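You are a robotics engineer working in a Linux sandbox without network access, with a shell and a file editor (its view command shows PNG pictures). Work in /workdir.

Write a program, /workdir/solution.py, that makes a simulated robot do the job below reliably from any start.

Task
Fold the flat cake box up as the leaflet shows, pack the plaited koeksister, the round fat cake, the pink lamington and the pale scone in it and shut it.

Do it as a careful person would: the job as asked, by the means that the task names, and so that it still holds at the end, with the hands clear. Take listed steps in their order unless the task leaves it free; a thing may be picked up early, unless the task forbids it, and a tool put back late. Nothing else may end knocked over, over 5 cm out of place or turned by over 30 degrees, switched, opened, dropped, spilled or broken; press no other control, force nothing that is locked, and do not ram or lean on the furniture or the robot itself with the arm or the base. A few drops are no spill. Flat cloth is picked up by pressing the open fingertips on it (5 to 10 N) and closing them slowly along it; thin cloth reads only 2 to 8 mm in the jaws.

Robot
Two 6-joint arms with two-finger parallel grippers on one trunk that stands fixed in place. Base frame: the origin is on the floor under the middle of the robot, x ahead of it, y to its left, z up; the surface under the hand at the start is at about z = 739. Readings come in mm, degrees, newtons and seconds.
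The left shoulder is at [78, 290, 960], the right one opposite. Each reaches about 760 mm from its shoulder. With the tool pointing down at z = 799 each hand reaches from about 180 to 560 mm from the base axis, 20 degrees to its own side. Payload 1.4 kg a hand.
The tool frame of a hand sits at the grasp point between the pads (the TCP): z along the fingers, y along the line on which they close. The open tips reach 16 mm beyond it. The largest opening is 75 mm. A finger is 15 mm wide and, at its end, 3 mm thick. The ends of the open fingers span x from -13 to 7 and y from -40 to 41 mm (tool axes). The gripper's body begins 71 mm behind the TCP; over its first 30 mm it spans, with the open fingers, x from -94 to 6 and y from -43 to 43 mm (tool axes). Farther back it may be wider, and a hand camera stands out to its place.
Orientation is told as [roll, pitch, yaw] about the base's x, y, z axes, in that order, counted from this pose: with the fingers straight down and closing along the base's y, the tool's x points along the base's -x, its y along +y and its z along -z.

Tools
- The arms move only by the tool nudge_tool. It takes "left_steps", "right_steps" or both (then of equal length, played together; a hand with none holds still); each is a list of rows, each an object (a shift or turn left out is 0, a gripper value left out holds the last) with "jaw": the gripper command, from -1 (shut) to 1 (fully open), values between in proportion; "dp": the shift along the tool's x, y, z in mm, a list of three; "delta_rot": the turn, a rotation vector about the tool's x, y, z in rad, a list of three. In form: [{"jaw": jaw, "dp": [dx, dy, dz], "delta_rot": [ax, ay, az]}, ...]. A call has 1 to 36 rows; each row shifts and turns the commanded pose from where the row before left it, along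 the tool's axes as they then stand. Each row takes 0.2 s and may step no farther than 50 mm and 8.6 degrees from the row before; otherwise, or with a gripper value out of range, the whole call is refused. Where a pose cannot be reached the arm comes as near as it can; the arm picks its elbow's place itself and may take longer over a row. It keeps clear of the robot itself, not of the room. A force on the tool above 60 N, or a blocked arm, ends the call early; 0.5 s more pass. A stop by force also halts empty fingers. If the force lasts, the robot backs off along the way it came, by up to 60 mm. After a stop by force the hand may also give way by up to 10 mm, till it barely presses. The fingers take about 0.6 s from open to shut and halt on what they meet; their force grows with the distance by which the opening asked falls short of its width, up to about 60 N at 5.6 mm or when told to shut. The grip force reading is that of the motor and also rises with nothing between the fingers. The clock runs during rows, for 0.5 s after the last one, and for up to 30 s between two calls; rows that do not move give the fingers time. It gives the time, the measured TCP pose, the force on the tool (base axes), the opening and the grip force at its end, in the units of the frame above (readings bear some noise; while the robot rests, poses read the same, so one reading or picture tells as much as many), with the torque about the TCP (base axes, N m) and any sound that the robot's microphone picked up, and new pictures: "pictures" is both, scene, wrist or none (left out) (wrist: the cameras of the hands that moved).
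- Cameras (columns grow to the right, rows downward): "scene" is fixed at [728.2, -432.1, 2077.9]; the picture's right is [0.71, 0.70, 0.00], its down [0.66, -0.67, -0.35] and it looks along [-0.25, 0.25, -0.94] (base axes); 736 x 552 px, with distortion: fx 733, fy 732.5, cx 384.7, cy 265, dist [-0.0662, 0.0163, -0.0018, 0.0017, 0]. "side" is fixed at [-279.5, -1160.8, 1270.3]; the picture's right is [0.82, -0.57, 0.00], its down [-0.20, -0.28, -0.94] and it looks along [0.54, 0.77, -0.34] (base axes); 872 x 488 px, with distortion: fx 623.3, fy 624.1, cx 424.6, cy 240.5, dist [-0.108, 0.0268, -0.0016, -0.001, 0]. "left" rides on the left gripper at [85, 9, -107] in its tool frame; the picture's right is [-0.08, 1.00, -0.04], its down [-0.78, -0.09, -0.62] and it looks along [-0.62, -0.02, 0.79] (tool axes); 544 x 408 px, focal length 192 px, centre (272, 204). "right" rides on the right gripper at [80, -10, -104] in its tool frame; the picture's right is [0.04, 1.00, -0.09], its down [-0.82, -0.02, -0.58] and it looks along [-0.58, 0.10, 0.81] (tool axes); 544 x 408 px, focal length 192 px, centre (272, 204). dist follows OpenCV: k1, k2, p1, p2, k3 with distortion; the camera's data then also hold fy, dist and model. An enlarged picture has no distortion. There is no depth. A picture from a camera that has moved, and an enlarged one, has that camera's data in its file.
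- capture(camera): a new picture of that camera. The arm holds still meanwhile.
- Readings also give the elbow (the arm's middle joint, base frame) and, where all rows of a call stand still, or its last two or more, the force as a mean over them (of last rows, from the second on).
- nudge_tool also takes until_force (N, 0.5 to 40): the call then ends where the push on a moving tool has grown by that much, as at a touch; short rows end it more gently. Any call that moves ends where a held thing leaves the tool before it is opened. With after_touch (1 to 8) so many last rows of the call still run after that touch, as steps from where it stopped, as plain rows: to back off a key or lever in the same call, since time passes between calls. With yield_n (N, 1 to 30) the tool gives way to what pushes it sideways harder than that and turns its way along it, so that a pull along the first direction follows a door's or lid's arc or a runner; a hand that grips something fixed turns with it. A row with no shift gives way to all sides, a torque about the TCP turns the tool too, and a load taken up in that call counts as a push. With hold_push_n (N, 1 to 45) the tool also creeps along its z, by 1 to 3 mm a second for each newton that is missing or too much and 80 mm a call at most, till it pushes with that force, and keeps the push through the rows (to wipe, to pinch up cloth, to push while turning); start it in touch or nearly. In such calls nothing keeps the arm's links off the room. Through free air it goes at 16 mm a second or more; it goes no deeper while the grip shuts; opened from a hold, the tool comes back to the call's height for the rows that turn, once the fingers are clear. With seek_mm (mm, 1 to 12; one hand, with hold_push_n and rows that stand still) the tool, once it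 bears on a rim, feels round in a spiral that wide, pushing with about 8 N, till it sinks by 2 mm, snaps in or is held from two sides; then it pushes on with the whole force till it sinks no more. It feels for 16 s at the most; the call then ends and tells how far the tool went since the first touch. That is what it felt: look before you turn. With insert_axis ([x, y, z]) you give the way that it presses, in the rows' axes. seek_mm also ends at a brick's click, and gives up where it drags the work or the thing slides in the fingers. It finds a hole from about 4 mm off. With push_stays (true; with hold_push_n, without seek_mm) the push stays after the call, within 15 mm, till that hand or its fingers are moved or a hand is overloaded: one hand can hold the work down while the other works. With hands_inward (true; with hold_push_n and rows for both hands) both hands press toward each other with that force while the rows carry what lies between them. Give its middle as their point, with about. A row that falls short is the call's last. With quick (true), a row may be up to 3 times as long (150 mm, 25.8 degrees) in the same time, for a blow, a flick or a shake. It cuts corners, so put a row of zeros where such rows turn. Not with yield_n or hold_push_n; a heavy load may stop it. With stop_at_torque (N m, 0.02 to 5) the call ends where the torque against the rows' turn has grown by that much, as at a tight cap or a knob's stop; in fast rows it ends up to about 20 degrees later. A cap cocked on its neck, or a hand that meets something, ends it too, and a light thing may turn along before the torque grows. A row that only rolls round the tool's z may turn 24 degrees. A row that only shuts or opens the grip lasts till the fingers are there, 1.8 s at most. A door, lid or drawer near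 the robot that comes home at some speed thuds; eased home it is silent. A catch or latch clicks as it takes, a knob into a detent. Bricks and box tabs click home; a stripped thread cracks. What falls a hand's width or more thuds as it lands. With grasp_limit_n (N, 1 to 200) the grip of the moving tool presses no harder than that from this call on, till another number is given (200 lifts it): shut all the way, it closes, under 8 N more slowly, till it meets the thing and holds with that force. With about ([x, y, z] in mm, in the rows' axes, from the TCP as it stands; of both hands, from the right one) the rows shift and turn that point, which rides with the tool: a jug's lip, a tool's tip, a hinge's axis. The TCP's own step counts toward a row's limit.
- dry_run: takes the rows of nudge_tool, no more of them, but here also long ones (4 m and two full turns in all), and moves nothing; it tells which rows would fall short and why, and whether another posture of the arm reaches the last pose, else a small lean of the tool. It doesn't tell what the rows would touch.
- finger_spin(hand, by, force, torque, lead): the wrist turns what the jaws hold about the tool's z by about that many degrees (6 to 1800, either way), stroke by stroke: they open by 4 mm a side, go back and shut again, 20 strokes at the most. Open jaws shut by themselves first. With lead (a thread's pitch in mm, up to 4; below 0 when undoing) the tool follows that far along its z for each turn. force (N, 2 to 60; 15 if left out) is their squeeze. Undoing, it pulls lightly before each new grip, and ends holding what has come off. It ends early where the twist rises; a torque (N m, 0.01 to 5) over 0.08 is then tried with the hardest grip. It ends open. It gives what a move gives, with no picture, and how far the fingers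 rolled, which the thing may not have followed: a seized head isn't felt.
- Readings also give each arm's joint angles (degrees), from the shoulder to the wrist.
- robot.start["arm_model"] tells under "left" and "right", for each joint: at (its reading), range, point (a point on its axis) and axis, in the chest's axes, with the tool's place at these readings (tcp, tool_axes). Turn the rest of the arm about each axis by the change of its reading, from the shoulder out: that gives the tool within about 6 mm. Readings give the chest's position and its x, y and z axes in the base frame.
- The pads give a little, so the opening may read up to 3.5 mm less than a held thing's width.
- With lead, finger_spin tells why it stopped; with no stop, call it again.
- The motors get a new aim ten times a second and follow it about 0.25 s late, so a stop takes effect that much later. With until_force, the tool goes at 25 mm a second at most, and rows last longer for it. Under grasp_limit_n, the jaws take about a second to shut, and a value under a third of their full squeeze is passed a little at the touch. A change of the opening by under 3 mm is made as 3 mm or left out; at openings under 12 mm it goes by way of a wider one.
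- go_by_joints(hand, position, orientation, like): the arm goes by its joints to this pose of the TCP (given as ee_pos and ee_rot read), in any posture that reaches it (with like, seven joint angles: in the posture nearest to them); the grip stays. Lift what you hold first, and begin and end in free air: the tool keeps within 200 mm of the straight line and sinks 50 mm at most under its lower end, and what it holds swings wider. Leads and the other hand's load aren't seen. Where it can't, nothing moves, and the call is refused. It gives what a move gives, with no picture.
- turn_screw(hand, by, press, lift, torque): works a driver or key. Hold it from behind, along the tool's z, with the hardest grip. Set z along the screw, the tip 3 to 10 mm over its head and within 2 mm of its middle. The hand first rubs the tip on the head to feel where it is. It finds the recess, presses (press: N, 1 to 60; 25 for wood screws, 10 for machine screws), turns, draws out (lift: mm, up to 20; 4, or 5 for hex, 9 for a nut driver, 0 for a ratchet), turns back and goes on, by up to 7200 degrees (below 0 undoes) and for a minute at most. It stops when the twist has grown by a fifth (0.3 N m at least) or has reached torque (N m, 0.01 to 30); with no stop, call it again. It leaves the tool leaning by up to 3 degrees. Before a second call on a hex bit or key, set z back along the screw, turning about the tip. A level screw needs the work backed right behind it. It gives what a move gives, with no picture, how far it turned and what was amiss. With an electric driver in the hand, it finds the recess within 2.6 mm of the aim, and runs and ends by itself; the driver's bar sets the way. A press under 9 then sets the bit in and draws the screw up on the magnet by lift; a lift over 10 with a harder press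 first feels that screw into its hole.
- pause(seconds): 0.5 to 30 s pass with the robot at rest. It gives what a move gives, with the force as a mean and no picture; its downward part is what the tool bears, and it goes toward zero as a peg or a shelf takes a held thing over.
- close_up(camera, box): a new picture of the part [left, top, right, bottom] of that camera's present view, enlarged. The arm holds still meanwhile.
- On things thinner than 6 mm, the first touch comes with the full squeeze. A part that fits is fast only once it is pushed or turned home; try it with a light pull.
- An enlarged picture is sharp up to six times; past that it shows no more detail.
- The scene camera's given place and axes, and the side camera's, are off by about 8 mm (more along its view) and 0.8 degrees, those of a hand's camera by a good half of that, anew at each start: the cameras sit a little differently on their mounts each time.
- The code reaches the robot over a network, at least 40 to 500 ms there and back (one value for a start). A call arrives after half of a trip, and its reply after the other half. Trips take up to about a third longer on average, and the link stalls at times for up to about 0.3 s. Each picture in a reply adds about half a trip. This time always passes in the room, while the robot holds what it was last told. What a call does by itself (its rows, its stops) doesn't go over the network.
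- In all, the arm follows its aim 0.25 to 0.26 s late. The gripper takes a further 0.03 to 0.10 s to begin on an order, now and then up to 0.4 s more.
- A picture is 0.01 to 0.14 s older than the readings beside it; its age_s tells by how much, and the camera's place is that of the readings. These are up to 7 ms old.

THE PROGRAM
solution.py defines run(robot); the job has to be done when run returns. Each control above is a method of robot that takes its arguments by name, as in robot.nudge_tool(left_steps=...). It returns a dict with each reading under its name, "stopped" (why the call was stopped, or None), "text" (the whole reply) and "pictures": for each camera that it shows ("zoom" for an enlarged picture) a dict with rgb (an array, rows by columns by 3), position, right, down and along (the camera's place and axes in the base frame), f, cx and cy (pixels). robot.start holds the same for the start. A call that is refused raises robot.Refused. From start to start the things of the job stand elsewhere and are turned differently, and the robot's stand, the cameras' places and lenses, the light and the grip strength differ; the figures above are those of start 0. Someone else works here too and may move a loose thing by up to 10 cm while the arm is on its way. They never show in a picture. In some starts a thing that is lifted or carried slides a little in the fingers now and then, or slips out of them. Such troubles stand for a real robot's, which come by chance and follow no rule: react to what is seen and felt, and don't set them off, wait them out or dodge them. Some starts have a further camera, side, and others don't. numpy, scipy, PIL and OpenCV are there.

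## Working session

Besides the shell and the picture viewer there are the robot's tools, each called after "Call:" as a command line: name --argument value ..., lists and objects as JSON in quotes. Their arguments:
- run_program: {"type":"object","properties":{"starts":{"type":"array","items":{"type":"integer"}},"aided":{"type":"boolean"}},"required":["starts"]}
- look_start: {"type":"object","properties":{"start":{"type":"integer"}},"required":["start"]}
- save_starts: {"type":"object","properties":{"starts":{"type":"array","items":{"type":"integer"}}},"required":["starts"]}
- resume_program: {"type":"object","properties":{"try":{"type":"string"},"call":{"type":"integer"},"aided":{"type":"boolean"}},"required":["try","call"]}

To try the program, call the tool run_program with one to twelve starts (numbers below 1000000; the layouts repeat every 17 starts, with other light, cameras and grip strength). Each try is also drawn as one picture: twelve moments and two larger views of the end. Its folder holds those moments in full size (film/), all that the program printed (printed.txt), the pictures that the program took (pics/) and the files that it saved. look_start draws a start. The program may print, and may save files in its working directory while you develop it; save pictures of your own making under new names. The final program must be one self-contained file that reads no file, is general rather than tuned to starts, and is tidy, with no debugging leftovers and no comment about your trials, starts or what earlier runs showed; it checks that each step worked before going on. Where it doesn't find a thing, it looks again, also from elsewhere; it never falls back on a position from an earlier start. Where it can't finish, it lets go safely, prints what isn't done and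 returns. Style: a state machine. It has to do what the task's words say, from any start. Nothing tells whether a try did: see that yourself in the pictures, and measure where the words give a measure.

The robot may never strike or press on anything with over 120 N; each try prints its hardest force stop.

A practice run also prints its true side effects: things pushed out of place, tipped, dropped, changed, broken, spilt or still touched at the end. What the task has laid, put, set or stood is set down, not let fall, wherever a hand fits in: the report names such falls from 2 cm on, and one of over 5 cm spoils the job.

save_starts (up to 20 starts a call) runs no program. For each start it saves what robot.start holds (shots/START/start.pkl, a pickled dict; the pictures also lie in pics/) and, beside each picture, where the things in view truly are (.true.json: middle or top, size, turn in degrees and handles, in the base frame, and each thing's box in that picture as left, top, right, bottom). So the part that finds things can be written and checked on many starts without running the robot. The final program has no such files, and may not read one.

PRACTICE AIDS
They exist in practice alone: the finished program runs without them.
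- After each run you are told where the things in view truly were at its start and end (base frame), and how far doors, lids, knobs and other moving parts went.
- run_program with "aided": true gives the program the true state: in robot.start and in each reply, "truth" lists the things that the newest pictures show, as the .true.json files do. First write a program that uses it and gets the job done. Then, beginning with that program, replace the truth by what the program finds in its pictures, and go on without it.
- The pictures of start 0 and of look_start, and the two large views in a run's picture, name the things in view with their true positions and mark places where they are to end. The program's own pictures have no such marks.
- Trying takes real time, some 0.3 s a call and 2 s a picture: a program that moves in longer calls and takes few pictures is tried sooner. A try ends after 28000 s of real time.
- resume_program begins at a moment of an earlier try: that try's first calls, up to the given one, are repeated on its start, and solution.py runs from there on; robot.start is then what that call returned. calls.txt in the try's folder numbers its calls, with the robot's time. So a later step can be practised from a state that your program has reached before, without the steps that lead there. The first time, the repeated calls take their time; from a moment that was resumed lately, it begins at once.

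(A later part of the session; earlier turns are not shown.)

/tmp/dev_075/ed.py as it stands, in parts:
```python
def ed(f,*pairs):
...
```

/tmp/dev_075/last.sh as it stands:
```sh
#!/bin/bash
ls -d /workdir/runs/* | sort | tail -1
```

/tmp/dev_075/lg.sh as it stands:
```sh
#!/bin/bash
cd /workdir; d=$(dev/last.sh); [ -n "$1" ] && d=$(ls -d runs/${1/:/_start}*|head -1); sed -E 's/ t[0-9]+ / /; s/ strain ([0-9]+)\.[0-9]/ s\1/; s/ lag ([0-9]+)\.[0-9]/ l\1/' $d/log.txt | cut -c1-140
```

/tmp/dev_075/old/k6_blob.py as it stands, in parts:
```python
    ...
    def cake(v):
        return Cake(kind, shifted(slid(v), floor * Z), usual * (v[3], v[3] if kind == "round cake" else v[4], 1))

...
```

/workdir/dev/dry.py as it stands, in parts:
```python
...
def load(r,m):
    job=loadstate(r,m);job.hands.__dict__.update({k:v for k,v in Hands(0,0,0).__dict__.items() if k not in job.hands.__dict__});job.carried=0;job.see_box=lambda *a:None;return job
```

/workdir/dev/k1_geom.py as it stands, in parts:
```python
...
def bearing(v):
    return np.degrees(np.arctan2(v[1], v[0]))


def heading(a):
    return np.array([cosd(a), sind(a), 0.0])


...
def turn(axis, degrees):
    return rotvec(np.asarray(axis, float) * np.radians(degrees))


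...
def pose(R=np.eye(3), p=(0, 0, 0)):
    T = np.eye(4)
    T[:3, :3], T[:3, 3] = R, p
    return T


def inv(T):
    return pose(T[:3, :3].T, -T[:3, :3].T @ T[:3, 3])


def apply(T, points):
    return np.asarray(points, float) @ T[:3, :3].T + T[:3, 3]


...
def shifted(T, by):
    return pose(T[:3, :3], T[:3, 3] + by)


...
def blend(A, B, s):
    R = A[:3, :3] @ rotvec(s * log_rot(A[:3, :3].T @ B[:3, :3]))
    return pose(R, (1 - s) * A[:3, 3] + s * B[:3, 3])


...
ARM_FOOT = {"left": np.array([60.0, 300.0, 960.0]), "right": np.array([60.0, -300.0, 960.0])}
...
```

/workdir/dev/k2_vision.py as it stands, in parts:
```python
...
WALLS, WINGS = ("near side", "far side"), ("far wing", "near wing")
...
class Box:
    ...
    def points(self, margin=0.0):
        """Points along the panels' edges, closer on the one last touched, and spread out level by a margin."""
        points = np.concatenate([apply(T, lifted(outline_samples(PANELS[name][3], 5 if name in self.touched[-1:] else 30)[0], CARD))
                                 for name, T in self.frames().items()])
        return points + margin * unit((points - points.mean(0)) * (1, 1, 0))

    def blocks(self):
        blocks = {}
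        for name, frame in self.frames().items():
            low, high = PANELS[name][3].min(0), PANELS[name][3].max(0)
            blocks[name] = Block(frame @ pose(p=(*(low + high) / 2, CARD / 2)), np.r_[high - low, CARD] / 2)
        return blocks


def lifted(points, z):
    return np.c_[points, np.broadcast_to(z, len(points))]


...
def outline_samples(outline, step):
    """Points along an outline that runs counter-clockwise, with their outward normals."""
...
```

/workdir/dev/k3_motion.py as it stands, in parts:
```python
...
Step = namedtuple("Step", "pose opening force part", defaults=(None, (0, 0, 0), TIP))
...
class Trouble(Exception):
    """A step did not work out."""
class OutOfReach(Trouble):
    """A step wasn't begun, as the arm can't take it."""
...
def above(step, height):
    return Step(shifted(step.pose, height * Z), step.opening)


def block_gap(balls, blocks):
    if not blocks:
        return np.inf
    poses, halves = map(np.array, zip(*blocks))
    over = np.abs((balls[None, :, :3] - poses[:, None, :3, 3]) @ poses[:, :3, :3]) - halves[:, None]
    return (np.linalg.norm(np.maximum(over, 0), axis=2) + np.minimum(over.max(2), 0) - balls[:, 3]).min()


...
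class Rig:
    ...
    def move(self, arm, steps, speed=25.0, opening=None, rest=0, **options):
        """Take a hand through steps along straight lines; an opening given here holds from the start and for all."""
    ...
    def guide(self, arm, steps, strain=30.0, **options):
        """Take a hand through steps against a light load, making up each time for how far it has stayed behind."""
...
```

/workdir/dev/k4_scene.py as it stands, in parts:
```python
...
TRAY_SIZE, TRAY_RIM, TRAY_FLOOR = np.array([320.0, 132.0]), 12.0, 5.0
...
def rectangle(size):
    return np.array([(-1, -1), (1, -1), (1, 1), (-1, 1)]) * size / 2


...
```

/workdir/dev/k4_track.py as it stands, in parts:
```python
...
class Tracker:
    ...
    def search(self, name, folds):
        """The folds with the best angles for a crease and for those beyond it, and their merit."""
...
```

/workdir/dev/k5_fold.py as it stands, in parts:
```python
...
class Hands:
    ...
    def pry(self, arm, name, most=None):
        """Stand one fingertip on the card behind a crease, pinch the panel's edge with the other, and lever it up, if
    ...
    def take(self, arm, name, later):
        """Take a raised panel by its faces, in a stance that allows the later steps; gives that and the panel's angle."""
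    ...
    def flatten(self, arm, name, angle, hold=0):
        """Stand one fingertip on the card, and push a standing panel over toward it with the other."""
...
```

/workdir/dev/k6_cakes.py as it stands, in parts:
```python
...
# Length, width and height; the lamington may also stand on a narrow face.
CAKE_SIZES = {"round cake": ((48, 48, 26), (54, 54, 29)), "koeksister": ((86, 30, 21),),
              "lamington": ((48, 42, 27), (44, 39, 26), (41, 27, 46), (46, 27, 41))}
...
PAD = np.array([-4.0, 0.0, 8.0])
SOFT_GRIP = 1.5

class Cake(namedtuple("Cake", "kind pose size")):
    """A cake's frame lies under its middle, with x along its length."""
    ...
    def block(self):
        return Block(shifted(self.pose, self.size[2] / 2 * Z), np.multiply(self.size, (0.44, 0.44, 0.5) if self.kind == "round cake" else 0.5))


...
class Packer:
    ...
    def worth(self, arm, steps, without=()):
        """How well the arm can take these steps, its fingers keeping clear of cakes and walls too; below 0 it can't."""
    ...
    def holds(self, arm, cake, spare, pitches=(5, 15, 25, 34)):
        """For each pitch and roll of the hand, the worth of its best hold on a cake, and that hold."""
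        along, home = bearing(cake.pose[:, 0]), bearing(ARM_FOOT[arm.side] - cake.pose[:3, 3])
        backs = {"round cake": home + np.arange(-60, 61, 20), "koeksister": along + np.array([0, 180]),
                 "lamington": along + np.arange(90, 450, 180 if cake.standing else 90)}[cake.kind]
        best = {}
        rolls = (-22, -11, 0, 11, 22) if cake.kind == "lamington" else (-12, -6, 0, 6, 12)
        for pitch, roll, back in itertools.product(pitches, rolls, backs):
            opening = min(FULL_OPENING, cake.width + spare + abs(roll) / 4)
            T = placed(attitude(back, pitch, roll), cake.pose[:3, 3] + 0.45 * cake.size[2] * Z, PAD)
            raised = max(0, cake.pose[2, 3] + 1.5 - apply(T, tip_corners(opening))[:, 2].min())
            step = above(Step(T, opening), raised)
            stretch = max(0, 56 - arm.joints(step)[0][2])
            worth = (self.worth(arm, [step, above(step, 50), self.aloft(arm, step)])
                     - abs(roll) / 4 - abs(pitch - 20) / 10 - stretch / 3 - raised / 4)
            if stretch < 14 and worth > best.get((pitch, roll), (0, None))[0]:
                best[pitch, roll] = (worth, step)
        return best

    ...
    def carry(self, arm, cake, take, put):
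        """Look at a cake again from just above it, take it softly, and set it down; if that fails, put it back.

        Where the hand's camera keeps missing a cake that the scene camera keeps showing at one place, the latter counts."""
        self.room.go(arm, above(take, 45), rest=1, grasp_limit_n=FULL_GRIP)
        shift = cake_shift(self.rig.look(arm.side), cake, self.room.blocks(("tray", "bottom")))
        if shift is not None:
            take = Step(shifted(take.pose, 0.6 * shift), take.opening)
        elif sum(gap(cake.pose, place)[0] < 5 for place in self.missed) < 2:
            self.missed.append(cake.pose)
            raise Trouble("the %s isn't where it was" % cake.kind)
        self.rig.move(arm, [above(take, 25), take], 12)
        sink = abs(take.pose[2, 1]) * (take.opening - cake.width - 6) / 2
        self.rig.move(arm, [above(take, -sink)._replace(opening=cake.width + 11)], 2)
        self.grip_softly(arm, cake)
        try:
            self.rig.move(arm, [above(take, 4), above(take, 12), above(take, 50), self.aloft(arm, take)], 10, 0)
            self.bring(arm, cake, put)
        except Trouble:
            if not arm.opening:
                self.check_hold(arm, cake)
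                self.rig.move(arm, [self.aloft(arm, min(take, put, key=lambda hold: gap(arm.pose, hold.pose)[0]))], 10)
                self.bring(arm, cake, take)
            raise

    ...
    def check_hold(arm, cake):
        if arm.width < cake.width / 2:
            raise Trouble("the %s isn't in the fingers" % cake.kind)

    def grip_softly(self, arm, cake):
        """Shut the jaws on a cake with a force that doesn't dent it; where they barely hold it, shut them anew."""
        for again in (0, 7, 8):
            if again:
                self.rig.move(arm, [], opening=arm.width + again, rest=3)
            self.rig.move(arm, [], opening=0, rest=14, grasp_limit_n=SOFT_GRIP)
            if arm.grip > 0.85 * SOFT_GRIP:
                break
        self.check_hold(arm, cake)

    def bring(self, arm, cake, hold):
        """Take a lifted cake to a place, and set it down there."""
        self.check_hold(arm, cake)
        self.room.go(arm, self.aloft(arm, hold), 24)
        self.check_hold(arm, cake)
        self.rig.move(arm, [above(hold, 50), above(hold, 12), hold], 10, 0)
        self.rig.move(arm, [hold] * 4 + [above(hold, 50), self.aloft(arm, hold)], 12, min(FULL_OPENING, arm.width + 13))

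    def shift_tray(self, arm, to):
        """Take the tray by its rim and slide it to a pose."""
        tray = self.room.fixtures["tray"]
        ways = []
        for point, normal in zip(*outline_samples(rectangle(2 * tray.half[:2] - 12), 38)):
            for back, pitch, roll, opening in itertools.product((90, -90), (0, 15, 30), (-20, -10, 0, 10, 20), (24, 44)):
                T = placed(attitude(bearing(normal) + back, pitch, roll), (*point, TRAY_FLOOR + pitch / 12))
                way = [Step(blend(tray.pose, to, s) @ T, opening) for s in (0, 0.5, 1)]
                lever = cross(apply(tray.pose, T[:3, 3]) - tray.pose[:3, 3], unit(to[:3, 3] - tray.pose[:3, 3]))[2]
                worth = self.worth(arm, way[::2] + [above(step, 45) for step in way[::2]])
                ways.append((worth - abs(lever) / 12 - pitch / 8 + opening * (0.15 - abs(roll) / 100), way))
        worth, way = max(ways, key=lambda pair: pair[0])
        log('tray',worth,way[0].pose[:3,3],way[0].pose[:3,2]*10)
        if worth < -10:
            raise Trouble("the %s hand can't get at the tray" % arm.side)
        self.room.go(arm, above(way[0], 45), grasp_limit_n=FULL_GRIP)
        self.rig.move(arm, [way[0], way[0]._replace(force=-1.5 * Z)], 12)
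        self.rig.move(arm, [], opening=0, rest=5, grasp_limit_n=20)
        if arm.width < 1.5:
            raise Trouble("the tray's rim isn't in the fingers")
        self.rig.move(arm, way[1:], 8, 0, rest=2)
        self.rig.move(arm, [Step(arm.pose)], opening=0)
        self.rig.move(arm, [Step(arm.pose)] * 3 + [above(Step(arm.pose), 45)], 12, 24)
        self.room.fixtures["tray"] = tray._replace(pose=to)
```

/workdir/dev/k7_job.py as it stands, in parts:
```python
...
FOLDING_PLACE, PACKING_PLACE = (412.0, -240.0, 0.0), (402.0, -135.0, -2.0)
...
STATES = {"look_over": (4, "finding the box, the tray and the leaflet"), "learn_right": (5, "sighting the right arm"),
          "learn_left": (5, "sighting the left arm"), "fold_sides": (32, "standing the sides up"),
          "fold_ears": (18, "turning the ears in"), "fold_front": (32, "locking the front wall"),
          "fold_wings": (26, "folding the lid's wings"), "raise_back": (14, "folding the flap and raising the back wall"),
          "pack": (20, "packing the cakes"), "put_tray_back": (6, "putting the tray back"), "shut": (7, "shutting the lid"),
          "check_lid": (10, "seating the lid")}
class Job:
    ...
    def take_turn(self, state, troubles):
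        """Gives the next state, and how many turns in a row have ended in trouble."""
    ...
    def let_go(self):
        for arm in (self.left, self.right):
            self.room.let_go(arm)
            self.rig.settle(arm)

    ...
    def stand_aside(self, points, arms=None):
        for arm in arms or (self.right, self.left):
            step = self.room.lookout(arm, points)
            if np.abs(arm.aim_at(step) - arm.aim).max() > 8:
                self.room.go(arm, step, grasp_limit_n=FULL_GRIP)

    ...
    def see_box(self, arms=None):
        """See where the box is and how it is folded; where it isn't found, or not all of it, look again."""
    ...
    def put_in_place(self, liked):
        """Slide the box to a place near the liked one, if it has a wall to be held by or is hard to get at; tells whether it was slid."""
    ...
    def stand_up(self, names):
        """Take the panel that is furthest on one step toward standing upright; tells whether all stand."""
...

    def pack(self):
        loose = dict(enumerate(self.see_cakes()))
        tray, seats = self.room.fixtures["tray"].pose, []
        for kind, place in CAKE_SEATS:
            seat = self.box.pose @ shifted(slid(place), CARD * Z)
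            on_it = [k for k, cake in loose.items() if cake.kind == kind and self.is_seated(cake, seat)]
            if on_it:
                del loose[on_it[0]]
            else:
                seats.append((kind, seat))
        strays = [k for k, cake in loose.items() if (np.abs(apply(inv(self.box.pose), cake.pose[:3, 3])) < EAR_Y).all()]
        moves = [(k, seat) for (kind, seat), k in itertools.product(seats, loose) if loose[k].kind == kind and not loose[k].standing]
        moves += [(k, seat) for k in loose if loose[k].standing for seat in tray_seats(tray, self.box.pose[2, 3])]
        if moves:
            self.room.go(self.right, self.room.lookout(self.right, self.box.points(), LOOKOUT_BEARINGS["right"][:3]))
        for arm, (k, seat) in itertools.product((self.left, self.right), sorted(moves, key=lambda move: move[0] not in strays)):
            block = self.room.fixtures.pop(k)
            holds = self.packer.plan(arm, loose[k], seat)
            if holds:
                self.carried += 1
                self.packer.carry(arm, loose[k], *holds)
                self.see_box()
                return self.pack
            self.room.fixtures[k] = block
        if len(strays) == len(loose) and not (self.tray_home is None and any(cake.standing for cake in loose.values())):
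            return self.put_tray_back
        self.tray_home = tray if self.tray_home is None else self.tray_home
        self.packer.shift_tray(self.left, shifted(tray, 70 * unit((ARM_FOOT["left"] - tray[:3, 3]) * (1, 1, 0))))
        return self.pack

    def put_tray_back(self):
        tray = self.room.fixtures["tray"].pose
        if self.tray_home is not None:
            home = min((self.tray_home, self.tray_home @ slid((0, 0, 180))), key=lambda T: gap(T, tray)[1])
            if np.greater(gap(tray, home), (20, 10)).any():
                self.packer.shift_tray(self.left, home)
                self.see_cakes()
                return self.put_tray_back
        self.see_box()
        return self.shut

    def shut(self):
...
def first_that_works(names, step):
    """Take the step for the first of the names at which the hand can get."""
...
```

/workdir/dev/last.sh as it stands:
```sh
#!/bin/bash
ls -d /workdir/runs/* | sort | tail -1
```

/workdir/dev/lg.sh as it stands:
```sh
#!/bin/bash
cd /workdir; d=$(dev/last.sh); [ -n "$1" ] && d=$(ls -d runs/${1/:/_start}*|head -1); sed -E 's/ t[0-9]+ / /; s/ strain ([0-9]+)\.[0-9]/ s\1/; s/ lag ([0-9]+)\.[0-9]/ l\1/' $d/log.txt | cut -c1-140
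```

```bash
cd /workdir; cat dev/ed.py | head -20; cat > /tmp/p.py <<'E'
exec(open('/workdir/dev/ed.py').read())
ed('k6','SOFT_GRIP = 1.5','SOFT_GRIP = 1.3',
'''        rolls = (-22, -11, 0, 11, 22) if cake.kind == "lamington" else (-12, -6, 0, 6, 12)
        for pitch, roll, back in itertools.product(pitches, rolls, backs):''',
'''        for pitch, roll, back in itertools.product(pitches, (-12, -6, 0, 6, 12), backs):''',
'''        sink = abs(take.pose[2, 1]) * (take.opening - cake.width - 6) / 2
        self.rig.move(arm, [above(take, -sink)._replace(opening=cake.width + 11)], 2)
        self.grip_softly(arm, cake)
''','''        self.grip_softly(arm, cake, take)
''',
('    def grip_softly(self, arm, cake):','    def bring('),
'''    def grip_softly(self, arm, cake, take):
        """Shut the jaws on a cake with a force that doesn't dent it; where they barely hold it, shut them anew.

        They start with a jerk, so they always start well clear of it. A hand that leans sinks as they shut."""
        sink = abs(take.pose[2, 1]) * (take.opening - cake.width - 3) / 2
        for again in (False, True):
            if again:
                self.rig.move(arm, [take], rest=3)
            self.rig.move(arm, [above(take, -share * sink) for share in np.linspace(0, 1, 8)], 12, 0, 8, grasp_limit_n=SOFT_GRIP)
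            if arm.grip > 0.6 * SOFT_GRIP:
                break
        self.check_hold(arm, cake)

''',
'''        """Take the tray by its rim and slide it to a pose."""''','''        """Take the tray by its rim, ease that up so that the hand doesn't bear on it, and slide the tray to a pose."""''',
'''        self.rig.move(arm, way[1:], 8, 0, rest=2)
        self.rig.move(arm, [Step(arm.pose)], opening=0)
''','''        self.rig.guide(arm, [above(step, 6)._replace(opening=0) for step in way + way[-1:]], 45)
        self.rig.move(arm, [above(Step(arm.pose), way[0].pose[2, 3] - arm.pose[2, 3])], 3, 0)
''',
'''way = [Step(blend(tray.pose, to, s) @ T, opening) for s in (0, 0.5, 1)]''','''way = [Step(between @ T, opening) for between in poses]''',
'''worth = self.worth(arm, way[::2] + [above(step, 45) for step in way[::2]])''','''worth = self.worth(arm, way[::4] + [above(step, 45) for step in way[::4]])''',
'''        ways = []
        for point''','''        poses, ways = [blend(tray.pose, to, share) for share in np.linspace(0, 1, 5)], []
        for point''')
ed('k7',
('            if on_it:\n','        strays ='),
'''            if not on_it:
                seats.append((kind, seat))
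            elif kind not in dict(seats):
                del loose[on_it[0]]
''',
'''    def pack(self):
''','''    def pack(self):
        """Carry one cake to a free seat. A round cake on the near seat goes on to the far one while that is free."""
        if self.put_in_place(PACKING_PLACE):
            return self.pack
''',
'''        for arm, (k, seat) in itertools.product((self.left, self.right), sorted(moves, key=lambda move: move[0] not in strays)):''',
'''        for (k, seat), arm in itertools.product(sorted(moves, key=lambda move: move[0] not in strays), (self.left, self.right)):''',
('        self.tray_home = tray if self.tray_home is None else self.tray_home\n','    def put_tray_back'),
'''        if self.misses < 2 and all(self.packer.can_take(self.left, cake, k) for k, cake in loose.items()):
            raise OutOfReach("no hand can get at a cake's seat")
        self.pull_tray()
        return self.pack

    def pull_tray(self):
        """Draw the tray nearer to the left arm, keeping it on the table and clear of the box."""
        tray = self.room.fixtures["tray"]
        rim = lifted(outline_samples(rectangle(2 * tray.half[:2]), 20)[0], TRAY_RIM)
        for swing in (0, -25, 25, -50, 50):
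            to = shifted(tray.pose, 70 * heading(bearing(ARM_FOOT["left"] - tray.pose[:3, 3]) + swing))
            if ((apply(inv(self.corner) @ to, rim)[:, :2] * (1, -1)).min() > -15
                    and block_gap(np.c_[apply(to, rim), np.zeros(len(rim))], list(self.box.blocks().values())) > 10):
                self.tray_home = tray.pose if self.tray_home is None else self.tray_home
                return self.packer.shift_tray(self.left, to)
        raise Trouble("no hand can get at a cake")

''')
E
echo
```

```text
def ed(f,*pairs):
    import glob
    p=glob.glob(f'/workdir/dev/{f}*.py')[0];s=open(p).read()
    for a,b in zip(pairs[::2],pairs[1::2]):
        if isinstance(a,tuple): i=s.index(a[0]);a=s[i:s.index(a[1],i+1) if a[1] else len(s)]
        assert s.count(a)==1,(s.count(a),a)
        s=s.replace(a,b)
    open(p,'w').write(s)
```

```bash
cd /workdir; python3 - <<'E'
s=open('/tmp/p.py').read()
s=s.replace('''        if self.misses < 2 and all(self.packer.can_take(self.left, cake, k) for k, cake in loose.items()):
            raise OutOfReach("no hand can get at a cake's seat")''','''        if not any(self.packer.holds(self.left, loose[k]._replace(pose=seat), 9) for k, seat in moves):
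            raise OutOfReach("the left hand can't get at a free seat")''')
s+='''
ed('k7',('        state, turns, troubles = self.look_over','    def take_turn'),
"""        state, turns, troubles, undone = self.look_over, Counter(), 0, []
        while state:
            turns[state] += 1
            if turns[state] <= STATES[state.__name__][0] and troubles < 5:
                state, troubles = self.take_turn(state, troubles)
            elif state == self.put_tray_back:
                state, troubles, undone = self.shut, 1, [state.__name__]
            else:
                state, undone = None, undone + list(STATES)[list(STATES).index(state.__name__):]
        with contextlib.suppress(Trouble):
            self.let_go()
            self.stand_aside(self.box.points())
        print("Not done: " + "; ".join(STATES[name][1] for name in undone) if undone else "The box is folded, packed and shut.")

""",
('    def stand_up(self, names):','    def fold_sides'),
\'\'\'    def stand_up(self, names, presses):
        """Take the panel that is furthest on one step toward standing upright; tells whether all stand.

        A panel that seems only just upright must have been pressed over so many times."""
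        def step(name):
            if self.folds[name] < 53:
                self.hands.pry(self.right, name)
            else:
                self.hands.flatten(self.right, name, 170, 6)
                self.presses[name] += 1

        names = [name for name in names if self.folds[name] < (90 if self.presses[name] >= presses else 97)]
        if names:
            first_that_works(sorted(names, key=lambda name: -round(self.folds[name] / 10)), step)
            self.see_box()
        return not names

\'\'\',
'self.stand_up(WALLS)','self.stand_up(WALLS, 1)','self.stand_up(WINGS)','self.stand_up(WINGS, 2)',
'self.places, self.slides, self.misses, self.carried = {}, 0, 0, 0','self.places, self.presses, self.slides, self.misses, self.carried = {}, Counter(), 0, 0, 0')
'''
exec(s)
E
cat dev/fake.py | head -40; cat dev/dry.py | head -30; cat dev/res.py
```

```text
"""Offline smoke test: runs solution.py against a robot that tracks perfectly and touches nothing."""
import runpy,pickle,sys,numpy as np,glob,json,os,copy
from scipy.spatial.transform import Rotation as Ro
s=int(sys.argv[1]) if len(sys.argv)>1 else 4
class Robot:
    class Refused(Exception): pass
    lim=200
    def __init__(r):
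        r.start=pickle.load(open(f'/workdir/shots/{s}/start.pkl','rb'));r.start['truth']=[t for f in glob.glob(f'/workdir/shots/{s}/pics/*.true.json') for t in json.load(open(f))['things']]
        r.s=dict(r.start);r.s.update(text='',stopped=None)
    def nudge_tool(r,**k):
        D=np.diag([-1.,1,-1]);r.s=dict(r.s);r.lim=k.get('grasp_limit_n',r.lim)
        for h in('left','right'):
            for row in k.get(h+'_steps',[]):
                assert np.linalg.norm(row['dp'])<=50*(3 if k.get('quick') else 1) and np.degrees(np.linalg.norm(row['delta_rot']))<=8.6*(3 if k.get('quick') else 1),row
                R=Ro.from_euler('xyz',r.s[h+'_ee_rot'],degrees=True).as_matrix()@D
                r.s[h+'_ee_pos']=r.s[h+'_ee_pos']+R@row['dp'];r.s[h+'_ee_rot']=Ro.from_matrix(R@Ro.from_rotvec(row['delta_rot']).as_matrix()@D).as_euler('xyz',degrees=True)
                r.s[h+'_width']=(row['jaw']+1)*37.5 or 50*(r.lim==10);r.s['t']+=.2
        r.s['t']+=.7;return r.s
    def go_by_joints(r,**k): return r.s
    def pause(r,seconds): r.s['t']+=seconds;return r.s
    def capture(r,camera): return r.s
    def close_up(r,camera,box): return dict(r.s,pictures={'zoom':r.s['pictures'][camera]})
os.makedirs('/tmp/fake',exist_ok=True);os.chdir('/tmp/fake')
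g={'__name__':'sol'};exec(compile(open('/workdir/solution.py').read(),'/workdir/solution.py','exec'),g);rb=Robot()
if g.get('_STATE'):
    st=rb.start;rb.start={};g['restore'](rb)
    for h,a in g['job'].rig.arms.items():
        rb.s[h+'_ee_pos']=a.command[:3,3];rb.s[h+'_ee_rot']=Ro.from_matrix(a.command[:3,:3]@np.diag([-1.,1,-1])).as_euler('xyz',degrees=True)
    rb.s['truth']=list(g['_TRUTH'].values());rb.start=rb.s
g['run'](rb)
# dry test of the shut moves on a kinematic stand-in
exec(open('/workdir/dev/off.py').read())
class Dummy:
    class Refused(Exception): pass
def call(self,tool,**kw):
    for a in self.arms.values():
        a.q=a.aim.copy();a.reading=forward(a.side,a.q)[0];a.width=a.opening or 40
    return dict(stopped=None,text='')
Rig.call=call
_a=Arm.aim_at;Arm.aim_at=lambda s,st:_a(s,Step(st.pose))
def load(r,m):
    job=loadstate(r,m);job.hands.__dict__.update({k:v for k,v in Hands(0,0,0).__dict__.items() if k not in job.hands.__dict__});job.carried=0;job.see_box=lambda *a:None;return job
#!/usr/bin/env python3
# dev/res.py RUN:START label [RUN:START label ...] : append the states at these marks to solution.py (chosen by the start's time)
import sys,glob,pickle,os
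S={}
for r,l in zip(sys.argv[1::2],sys.argv[2::2]):
    d=sorted(glob.glob('/workdir/runs/'+r.replace(':','_start')+'*'))[0];n,s=pickle.load(open(d+'/marks.pkl','rb'))[l]
    t=[x['t'] for x in pickle.load(open(d+'/rec.pkl','rb')) if x['n']<=n and x['t']][-1];S[t]=(r+' '+l,s);print(os.path.basename(d),n,t)
open('/workdir/solution.py','a').write(f'\n_STATES={S!r}\n')
```

```bash
cd /workdir; dev/lg.sh 082:216 | grep -B9 -A6 -E 'passed its|fell short' | grep -v '^==' | cut -c1-130 | head -50; for d in runs/082_*; do echo $d $(cut -c1-90 $d/printed.txt | sort | uniq -c | grep Trouble); done
```

```text
#80 r[-100 2 49] F[-1 0 1] w74
#81 r[-103 3 0] F[3 1 23] w74
#82 r[-98 3 0] F[-1 1 22] w60 g7 |469,-173 y18 nS33
#83 r[-92 5 1] F[0 0 20] w45 g4 nS54
#84 r[-82 5 1] F[-1 -1 22] w25 g2 nS77
#85 r[-78 5 1] F[-4 -1 23] w19 g8 nS87
#86 r[-86 4 13] F[6 -2 -1] w3 g11 |502,-159 y21 nS120 nFE-1 nBE-1 STOP:stopped in row 12 (right hand): the force on the tool passe
#87 r[-83 2 5] F[14 -2 -2] w3 g10 |504,-158 y21
#88 l[-133 377 202] F[-1 1 0] w75 |503,-158 y21
TROUBLE stopped in row 12 (right hand): the force on the tool passed its limit at 60 N (the readings are from after the stop); the
#89 l[-133 377 202] F[-1 0 0] w75
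#90 r[-110 1 21] F[-4 0 6] w74 |535,-145 y21 nS66
#91 r[-110 1 22] F[0 0 1] w75
#92 r[-248 39 203] F[2 0 1] w75
see q0.53 4s
--
stance inner 14.0 [  0.  139.3   0. ] [-9.4  0.  -3.4]
#353 r[3 165 50] F[-2 -2 2] w62
#354 r[3 162 18] F[3 3 -1] w45
#355 r[2 155 32] F[-2 0 2] w2 g36 |431,-278 y0 T7 I53
#356 r[2 121 29] F[-1 -4 20] w2 g36 |441,-256 y0 T0 I130
#357 t947
#358 r[1 145 36] F[-3 -3 2] w2 g36 |440,-256 y-1 I82
#359 r[4 146 33] F[-1 0 -1] w40 |440,-255 y-1 I75 !right hand out of reach, approached as far as the arm can: row 1 (row 1: the ar
#360 r[4 146 33] F[0 1 0] w40
TROUBLE the right arm fell short
#361 l[-202 398 201] F[0 -1 -1] w74
#362 r[-14 147 102] F[0 0 -2] w75
#363 r[-14 147 101] F[0 0 0] w75
#364 r[-216 22 202] F[1 -4 -1] w75
see q0.54 6s
runs/082_start205 1 Trouble in folding the lid's wings: the right hand can't get at the near wing
runs/082_start210 1 Trouble in packing the cakes: the round cake isn't in the fingers 1 Trouble in packing the cakes: the round cake isn't where it was 5 Trouble in shutting the lid: something holds the right hand back
runs/082_start211
runs/082_start212
runs/082_start213
runs/082_start214 1 Trouble in packing the cakes: the round cake isn't where it was
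runs/082_start215 1 Trouble in folding the lid's wings: the right hand can't get at the near wing 1 Trouble in standing the sides up: the right hand can't get at the near side
runs/082_start216 1 Trouble in locking the front wall: the right arm fell short 1 Trouble in packing the cakes: the lamington isn't in the fingers 5 Trouble in packing the cakes: the tray isn't to be seen 1 Trouble in standing the sides up: stopped in row 12 (right hand): the force on the tool pa
runs/082_start221 1 Trouble in folding the lid's wings: the right hand can't get at the near wing
runs/082_start222 1 Trouble in packing the cakes: the lamington isn't in the fingers 1 Trouble in packing the cakes: the lamington isn't where it was
```

```bash
cd /workdir; cat > /tmp/q.py <<'E'
exec(open('/workdir/dev/off.py').read())
W=[]
for run in sys.argv[1:]:
  for d in sorted(glob.glob(f'/workdir/runs/{run}_start*')):
    if not os.path.exists(d+'/rec.pkl'): continue
    R=pickle.load(open(d+'/rec.pkl','rb'))
    for i,r in enumerate(R):
        if r['kw'].get('grasp_limit_n') in (11,12,16,22) and 'grasp_limit_n' not in R[i+1]['kw'] and r['arms']['left']['width']>70:
            w=r['arms']['right']['width'];W.append(w)
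            e=[x for x in R[i:i+12] if x['tool']=='pause']
            we=e[0]['arms']['right']['width'] if e else -1
            if w<53 or we<25: print(d[14:],r['n'],w,we,any('passed its' in x['text'] for x in R[i:i+5]))
    for r in R:
        if 'passed its' in r['text']: print('  STOP',d[14:],r['n'],re.search('limit at (\d+)',r['text'])[1])
print(len(W),np.percentile(W,(1,5,25,50,75)))
E
python3 /tmp/q.py 070 074 075 076 082
```

```text
070_start1 61 60.5 0.0 False
070_start1 81 57.0 2.4 False
070_start1 122 60.2 0.0 False
070_start1 143 55.4 2.7 False
070_start1 367 52.4 38.3 False
070_start1 390 31.1 10.3 False
070_start1 401 53.2 0.0 False
070_start1 427 50.2 39.4 False
070_start1 438 61.0 2.7 False
070_start10 82 59.1 6.5 False
070_start10 144 59.9 15.9 False
070_start11 62 59.7 0.0 False
070_start11 95 20.7 9.4 False
070_start11 126 64.0 0.0 False
070_start11 158 63.2 3.1 False
070_start11 291 62.4 2.7 False
070_start11 398 53.8 0.0 False
070_start11 419 52.3 10.9 False
070_start11 440 53.4 0.0 False
070_start11 465 51.1 39.0 False
070_start11 486 67.5 11.7 False
070_start13 61 60.5 0.0 False
070_start13 81 63.5 4.2 False
070_start13 111 59.8 -1 True
070_start13 134 63.5 5.0 False
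070_start13 371 52.8 38.2 False
070_start13 392 65.5 11.5 False
070_start13 413 60.2 0.0 False
070_start13 460 66.8 11.8 False
  STOP 070_start13 113 60
070_start2 60 63.2 0.0 False
070_start2 82 18.7 2.5 False
070_start2 127 59.2 0.0 False
070_start2 149 44.1 41.2 False
070_start2 161 19.7 2.5 False
070_start2 438 49.4 0.0 False
070_start2 450 47.9 38.4 False
070_start2 461 58.4 2.5 False
070_start2 493 67.6 8.2 False
070_start3 61 64.0 0.0 False
070_start3 81 60.5 2.6 False
070_start3 122 59.6 0.0 False
070_start3 143 63.4 2.6 False
070_start3 407 54.8 0.0 False
070_start3 446 58.3 10.3 False
070_start3 467 52.8 39.2 False
070_start3 478 62.0 7.9 False
070_start4 80 67.0 2.7 False
070_start4 110 60.2 0.0 False
070_start4 121 61.9 -1 True
070_start4 134 59.2 2.4 False
070_start4 364 52.4 39.1 False
070_start4 396 36.0 9.2 False
070_start4 418 65.6 12.6 False
  STOP 070_start4 122 60
070_start5 61 60.2 0.0 False
070_start5 82 58.3 2.5 False
070_start5 112 64.8 0.0 False
070_start5 142 61.4 2.8 False
070_start5 264 36.6 13.0 False
070_start5 381 52.7 0.0 False
070_start5 404 31.1 10.4 False
070_start5 435 67.0 10.7 False
070_start6 80 64.9 2.7 False
070_start6 151 60.9 2.7 False
070_start6 304 36.7 15.3 False
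070_start7 65 66.1 0.0 False
070_start7 85 61.4 2.5 False
070_start7 115 58.4 0.0 False
070_start7 148 23.8 12.1 False
070_start7 375 49.7 0.0 False
070_start7 405 57.9 7.2 False
070_start7 437 67.7 10.0 False
070_start8 76 64.2 2.7 False
070_start8 117 60.8 0.0 False
070_start8 158 27.4 3.0 False
070_start8 302 52.4 51.7 False
070_start8 417 50.9 38.8 False
070_start8 439 56.6 10.3 False
070_start8 449 51.7 38.8 False
070_start8 470 64.6 11.8 False
070_start9 62 64.2 0.0 False
070_start9 83 62.1 2.5 False
070_start9 125 59.1 0.0 False
070_start9 145 59.1 2.5 False
070_start9 372 54.5 0.0 False
070_start9 394 30.9 10.7 False
070_start9 430 51.1 39.0 False
070_start9 453 29.1 10.4 False
074_start10 82 58.9 3.2 False
074_start10 144 61.0 5.7 False
074_start10 360 49.1 44.0 False
074_start10 381 58.6 11.9 False
074_start10 413 65.3 12.7 False
074_start1020 61 61.9 0.0 False
074_start1020 94 22.0 2.9 False
074_start1020 124 63.4 0.0 False
074_start1020 134 63.0 0.0 False
074_start1020 154 64.1 2.5 False
074_start1020 379 49.7 38.5 False
074_start1020 401 27.4 9.7 False
074_start1020 422 56.5 0.0 False
074_start1020 448 51.8 38.5 False
074_start1020 469 64.4 11.5 False
074_start14 60 64.2 0.0 False
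074_start14 91 64.2 17.4 False
074_start14 152 59.0 17.2 False
074_start14 396 52.5 38.5 False
074_start14 417 59.0 10.9 False
074_start14 428 54.3 0.0 False
074_start14 455 49.9 39.3 False
074_start14 476 69.4 10.7 False
074_start15 81 63.9 18.0 False
074_start15 151 58.5 17.2 False
074_start15 384 51.3 38.4 False
074_start15 405 59.8 10.0 False
074_start15 416 50.8 38.8 False
074_start15 437 66.8 11.9 False
074_start16 81 65.9 18.7 False
074_start16 153 58.1 2.7 False
074_start16 275 35.9 16.0 False
074_start16 392 50.3 38.2 False
074_start16 413 57.7 10.9 False
074_start16 434 58.1 0.0 False
074_start16 459 51.9 38.2 False
074_start16 480 61.6 10.9 False
074_start3 61 62.9 0.0 False
074_start3 81 60.9 2.6 False
074_start3 122 63.8 0.0 False
074_start3 164 24.9 8.8 False
074_start3 410 53.0 0.4 False
074_start3 441 26.0 9.7 False
074_start3 473 62.7 5.5 False
074_start4321 60 64.2 0.0 False
074_start4321 80 63.0 3.0 False
074_start4321 110 62.3 0.0 False
074_start4321 131 64.4 2.5 False
074_start4321 389 49.9 38.4 False
074_start4321 419 58.4 11.3 False
074_start4321 461 63.2 11.3 False
074_start55555 63 58.0 0.0 False
074_start55555 74 47.3 40.2 False
074_start55555 87 9.5 2.7 False
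074_start55555 129 47.3 0.0 False
074_start55555 143 0.1 0.0 False
074_start55555 157 0.0 0.0 False
074_start55555 170 0.0 0.0 False
074_start55555 191 0.0 0.0 False
074_start55555 204 0.0 0.0 False
074_start55555 227 0.0 0.0 False
074_start55555 240 0.0 0.0 False
074_start55555 263 0.0 0.0 False
074_start55555 277 0.0 0.0 False
074_start55555 298 0.0 0.0 False
074_start55555 312 0.0 0.0 False
074_start55555 333 0.0 0.0 False
074_start55555 347 0.0 0.0 False
074_start55555 370 0.0 0.0 False
074_start55555 383 0.0 0.0 False
074_start55555 405 0.0 0.0 False
074_start55555 418 0.0 0.0 False
074_start6 80 63.6 2.7 False
074_start6 161 58.1 2.4 False
074_start6 283 36.7 14.6 False
074_start6 415 50.7 38.8 False
074_start6 445 60.9 11.6 False
074_start6 508 68.7 13.3 False
074_start7 65 64.8 0.0 False
074_start7 85 73.9 3.0 False
074_start7 115 59.7 0.0 False
074_start7 146 58.2 2.5 False
074_start7 363 50.0 38.6 False
074_start7 384 62.4 11.6 False
074_start7 417 67.0 11.9 False
075_start102 83 60.1 2.7 False
075_start102 125 67.9 0.0 False
075_start102 155 63.4 4.9 False
075_start102 381 49.7 38.3 False
075_start102 402 66.4 8.1 False
075_start102 460 67.9 11.9 False
075_start103 62 61.5 0.0 False
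075_start103 83 59.5 2.7 False
075_start103 113 61.9 0.0 False
075_start103 134 60.5 5.1 False
075_start103 380 63.9 9.9 False
075_start103 391 50.7 38.8 False
075_start103 413 57.1 10.9 False
075_start107 62 59.2 0.0 False
075_start107 83 56.9 2.3 False
075_start107 114 61.5 0.0 False
075_start107 154 66.4 2.7 False
075_start107 367 50.8 38.6 False
075_start107 390 31.7 10.7 False
075_start107 400 58.8 0.0 False
075_start107 411 52.5 39.3 False
075_start107 432 69.9 11.3 False
075_start108 81 63.0 6.4 False
075_start108 143 60.8 2.8 False
075_start108 267 35.8 17.4 False
075_start108 371 52.9 38.6 False
075_start108 410 61.6 11.5 False
075_start108 441 59.1 11.2 False
075_start109 85 19.3 2.8 False
075_start109 126 61.3 0.0 False
075_start109 147 61.1 2.6 False
075_start109 397 51.4 39.4 False
075_start109 429 28.0 10.8 False
075_start109 470 65.5 9.4 False
075_start114 56 74.6 0.0 False
075_start114 86 59.0 11.5 False
075_start114 116 60.7 0.0 False
075_start114 146 60.5 2.4 False
075_start114 398 51.1 38.4 False
075_start114 428 58.1 11.0 False
075_start114 460 65.8 12.2 False
075_start118 75 65.2 2.8 False
075_start118 166 57.6 2.8 False
075_start118 399 51.0 45.8 False
075_start118 420 59.6 12.0 False
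075_start118 439 52.8 48.8 False
075_start118 478 62.8 13.8 False
075_start55555 65 56.1 0.0 False
075_start55555 76 47.5 41.9 False
075_start55555 89 11.8 2.8 False
075_start55555 133 0.0 0.0 False
075_start55555 146 0.0 0.0 False
075_start55555 157 58.0 0.0 False
075_start55555 168 36.0 0.0 False
075_start55555 219 8.5 -1 False
075_start55555 345 40.9 36.8 False
075_start55555 482 47.2 0.0 False
075_start55555 504 16.0 2.7 False
075_start55555 534 48.7 0.0 False
075_start55555 546 40.5 33.0 False
075_start55555 558 19.7 2.4 False
076_start102 62 60.5 0.0 False
076_start102 84 63.2 5.6 False
076_start102 146 68.2 2.7 False
076_start102 365 56.0 0.0 False
076_start102 386 63.0 11.5 False
076_start102 422 61.0 0.0 False
076_start102 444 65.5 11.3 False
076_start104 80 63.4 4.8 False
076_start104 254 57.4 2.5 False
076_start104 510 52.4 47.9 False
076_start104 549 60.9 12.2 False
076_start104 589 59.4 11.2 False
076_start105 63 62.9 0.0 False
076_start105 86 18.1 7.0 False
076_start105 127 61.0 0.0 False
076_start105 170 24.1 2.2 False
076_start105 446 53.6 0.0 False
076_start105 485 64.3 10.8 False
076_start105 529 26.8 10.1 False
076_start106 59 63.6 0.0 False
076_start106 79 68.0 2.8 False
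076_start106 158 24.9 12.3 False
076_start106 384 49.8 38.9 False
076_start106 406 57.7 11.2 False
076_start106 439 66.6 8.7 False
  STOP 076_start106 144 60
076_start108 80 63.0 2.8 False
076_start108 164 61.6 4.2 False
076_start108 308 36.1 17.4 False
076_start108 461 63.0 11.5 False
076_start108 493 58.5 11.5 False
076_start110 81 65.0 2.7 False
076_start110 122 60.5 0.0 False
076_start110 171 60.3 2.5 False
076_start110 409 51.8 39.1 False
076_start110 439 62.6 11.2 False
076_start110 481 59.6 8.5 False
076_start111 61 62.6 0.0 False
076_start111 83 60.5 2.9 False
076_start111 114 61.6 0.0 False
076_start111 136 19.8 2.9 False
076_start111 383 49.0 0.0 False
076_start111 404 61.9 11.2 False
076_start111 436 68.8 7.9 False
076_start112 84 60.8 2.5 False
076_start112 146 60.8 3.6 False
076_start112 269 34.9 14.4 False
076_start112 383 52.9 38.9 False
076_start112 404 61.9 11.2 False
076_start112 444 61.2 11.9 False
076_start113 61 60.8 0.0 False
076_start113 82 59.3 2.6 False
076_start113 112 62.3 0.0 False
076_start113 134 61.9 2.9 False
076_start113 361 51.0 0.0 False
076_start113 384 31.9 10.7 False
076_start113 408 48.4 38.7 False
076_start113 440 65.9 10.1 False
076_start115 83 60.3 3.0 False
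076_start115 143 59.6 12.2 False
076_start115 370 52.2 38.9 False
076_start115 391 59.9 11.1 False
076_start115 401 54.8 0.0 False
076_start115 427 51.1 38.9 False
076_start115 448 70.7 11.5 False
082_start205 72 60.8 2.7 False
082_start205 133 57.9 5.1 False
082_start205 351 52.6 38.5 False
082_start205 372 60.5 11.2 False
082_start205 393 56.8 0.0 False
082_start205 418 52.0 38.6 False
082_start205 440 59.4 10.7 False
082_start210 80 64.5 2.5 False
082_start210 163 58.8 4.8 False
082_start210 399 49.6 38.6 False
082_start210 440 55.2 9.4 False
082_start210 482 61.7 11.8 False
082_start211 92 59.5 11.5 False
082_start211 173 57.6 7.4 False
082_start211 392 50.9 38.4 False
082_start211 422 59.8 11.3 False
082_start211 454 66.5 12.5 False
082_start212 83 68.6 3.2 False
082_start212 154 58.1 3.6 False
082_start212 415 56.2 11.4 False
082_start212 457 62.0 11.1 False
082_start213 58 59.2 0.0 False
082_start213 83 14.2 2.7 False
082_start213 114 60.9 0.0 False
082_start213 134 59.5 2.5 False
082_start213 363 49.9 0.0 False
082_start213 375 39.1 34.6 False
082_start213 386 58.5 9.6 False
082_start213 407 53.5 0.0 False
082_start213 418 57.3 0.0 False
082_start213 441 58.0 10.7 False
082_start214 61 62.2 0.0 False
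082_start214 81 58.6 2.7 False
082_start214 122 61.5 0.0 False
082_start214 155 25.4 2.3 False
082_start214 410 53.1 0.0 False
082_start214 440 64.7 11.3 False
082_start214 461 50.4 39.1 False
082_start214 486 25.6 10.1 False
082_start215 94 61.5 7.8 False
082_start215 124 64.3 0.0 False
082_start215 199 59.2 3.1 False
082_start215 440 51.7 38.4 False
082_start215 470 57.5 11.2 False
082_start215 480 56.1 0.0 False
082_start215 505 51.0 38.8 False
082_start215 527 60.9 11.6 False
082_start216 62 61.2 0.0 False
082_start216 85 18.7 -1 True
082_start216 134 61.2 0.0 False
082_start216 184 23.0 2.7 False
082_start216 370 62.8 2.7 False
082_start216 476 51.9 0.0 False
082_start216 506 60.1 10.5 False
082_start216 538 66.7 9.0 False
  STOP 082_start216 86 60
082_start221 82 60.5 2.5 False
082_start221 133 69.1 0.0 False
082_start221 163 61.2 3.6 False
082_start221 477 65.9 11.5 False
082_start221 513 52.9 38.5 False
082_start221 535 69.8 12.2 False
082_start222 61 58.9 0.0 False
082_start222 83 61.4 2.3 False
082_start222 124 60.7 0.5 False
082_start222 145 57.3 4.1 False
082_start222 369 50.6 0.0 False
082_start222 390 57.3 10.8 False
082_start222 401 48.3 38.9 False
082_start222 433 64.6 8.5 False
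1014 [ 0.   33.85 58.4  61.5  64.7 ]/tmp/q.py:14: SyntaxWarning: invalid escape sequence '\d'
  if 'passed its' in r['text']: print('  STOP',d[14:],r['n'],re.search('limit at (\d+)',r['text'])[1])
```

```bash
cd /workdir; cat > /tmp/d.py <<'E'
exec(open('/workdir/dev/dry.py').read())
def log(*a): print(*[f'{x:.1f}' if isinstance(x,float) else x for x in a],end=' | ')
for mk in ('pack2','pack4','pack5'):
    job=load('082:216',mk);job.presses=Counter();z=job.box.pose[2,3]
    fx=job.room.fixtures
    C={'pack2':[('koeksister',405,-118,-45,3),('round cake',694,155,0,5),('round cake',793,273,0,5),('lamington',720,257,20,5)],
       'pack4':[('koeksister',402,-116,-45,3),('round cake',396,-173,0,3),('round cake',723,292,0,5),('lamington',649,275,20,5)],
       'pack5':[('koeksister',402,-116,-45,3),('round cake',396,-173,0,3),('round cake',723,292,0,5),('lamington',466,-110,0,3)]}[mk]
    def see():
        job.stand_aside(apply(fx['tray'].pose,np.eye(3)*60))
        cs=[Cake(k,pose(turn(Z,a),(x,y,z+h)),CAKE_SIZES[k][0]) for k,x,y,a,h in C]
        for k,c in enumerate(cs): fx[k]=c.block()
        return cs
    job.see_cakes=see;job.rig.look=lambda *a:None;cake_shift=lambda *a:np.zeros(3)
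    t=time.time();print(mk,job.pack().__name__,round(time.time()-t))
job.tray_home=shifted(fx['tray'].pose,(70,0,0));print(job.put_tray_back())
E
python3 /tmp/d.py 2>&1 | cut -c1-700
```

```text
plan round cake 0 0 0.0 | plan round cake 0 0 0.0 | plan round cake 0 0 0.0 | plan round cake 0 0 0.0 | plan round cake 0 0 0.0 | plan round cake 0 0 0.0 | plan round cake 0 0 0.0 | plan round cake 0 0 0.0 | plan lamington 0 0 0.0 | plan lamington 0 0 0.0 | tray 32.7 [615.68 213.08 763.45] [ 3.21  3.83 -8.66] |   strain 0.0 lag 0.0 |   strain 0.0 lag 0.0 |   strain 0.0 lag 0.0 |   strain 0.0 lag 0.0 |   strain 0.0 lag 0.0 |   strain 0.0 lag 0.0 | pack2 pack 4
plan round cake 4 0 0.0 | plan round cake 19 19 50.8 | pack4 pack 3
plan round cake 4 0 0.0 | plan round cake 19 18 50.2 | pack5 pack 3
tray 31.8 [547.11 232.4  763.45] [ 3.21  3.83 -8.66] |   strain 0.0 lag 0.0 |   strain 0.0 lag 0.0 |   strain 0.0 lag 0.0 |   strain 0.0 lag 0.0 |   strain 0.0 lag 0.0 |   strain 0.0 lag 0.0 | <bound method Job.put_tray_back of <__main__.Job object at 0x7f27994b6e90>>
```

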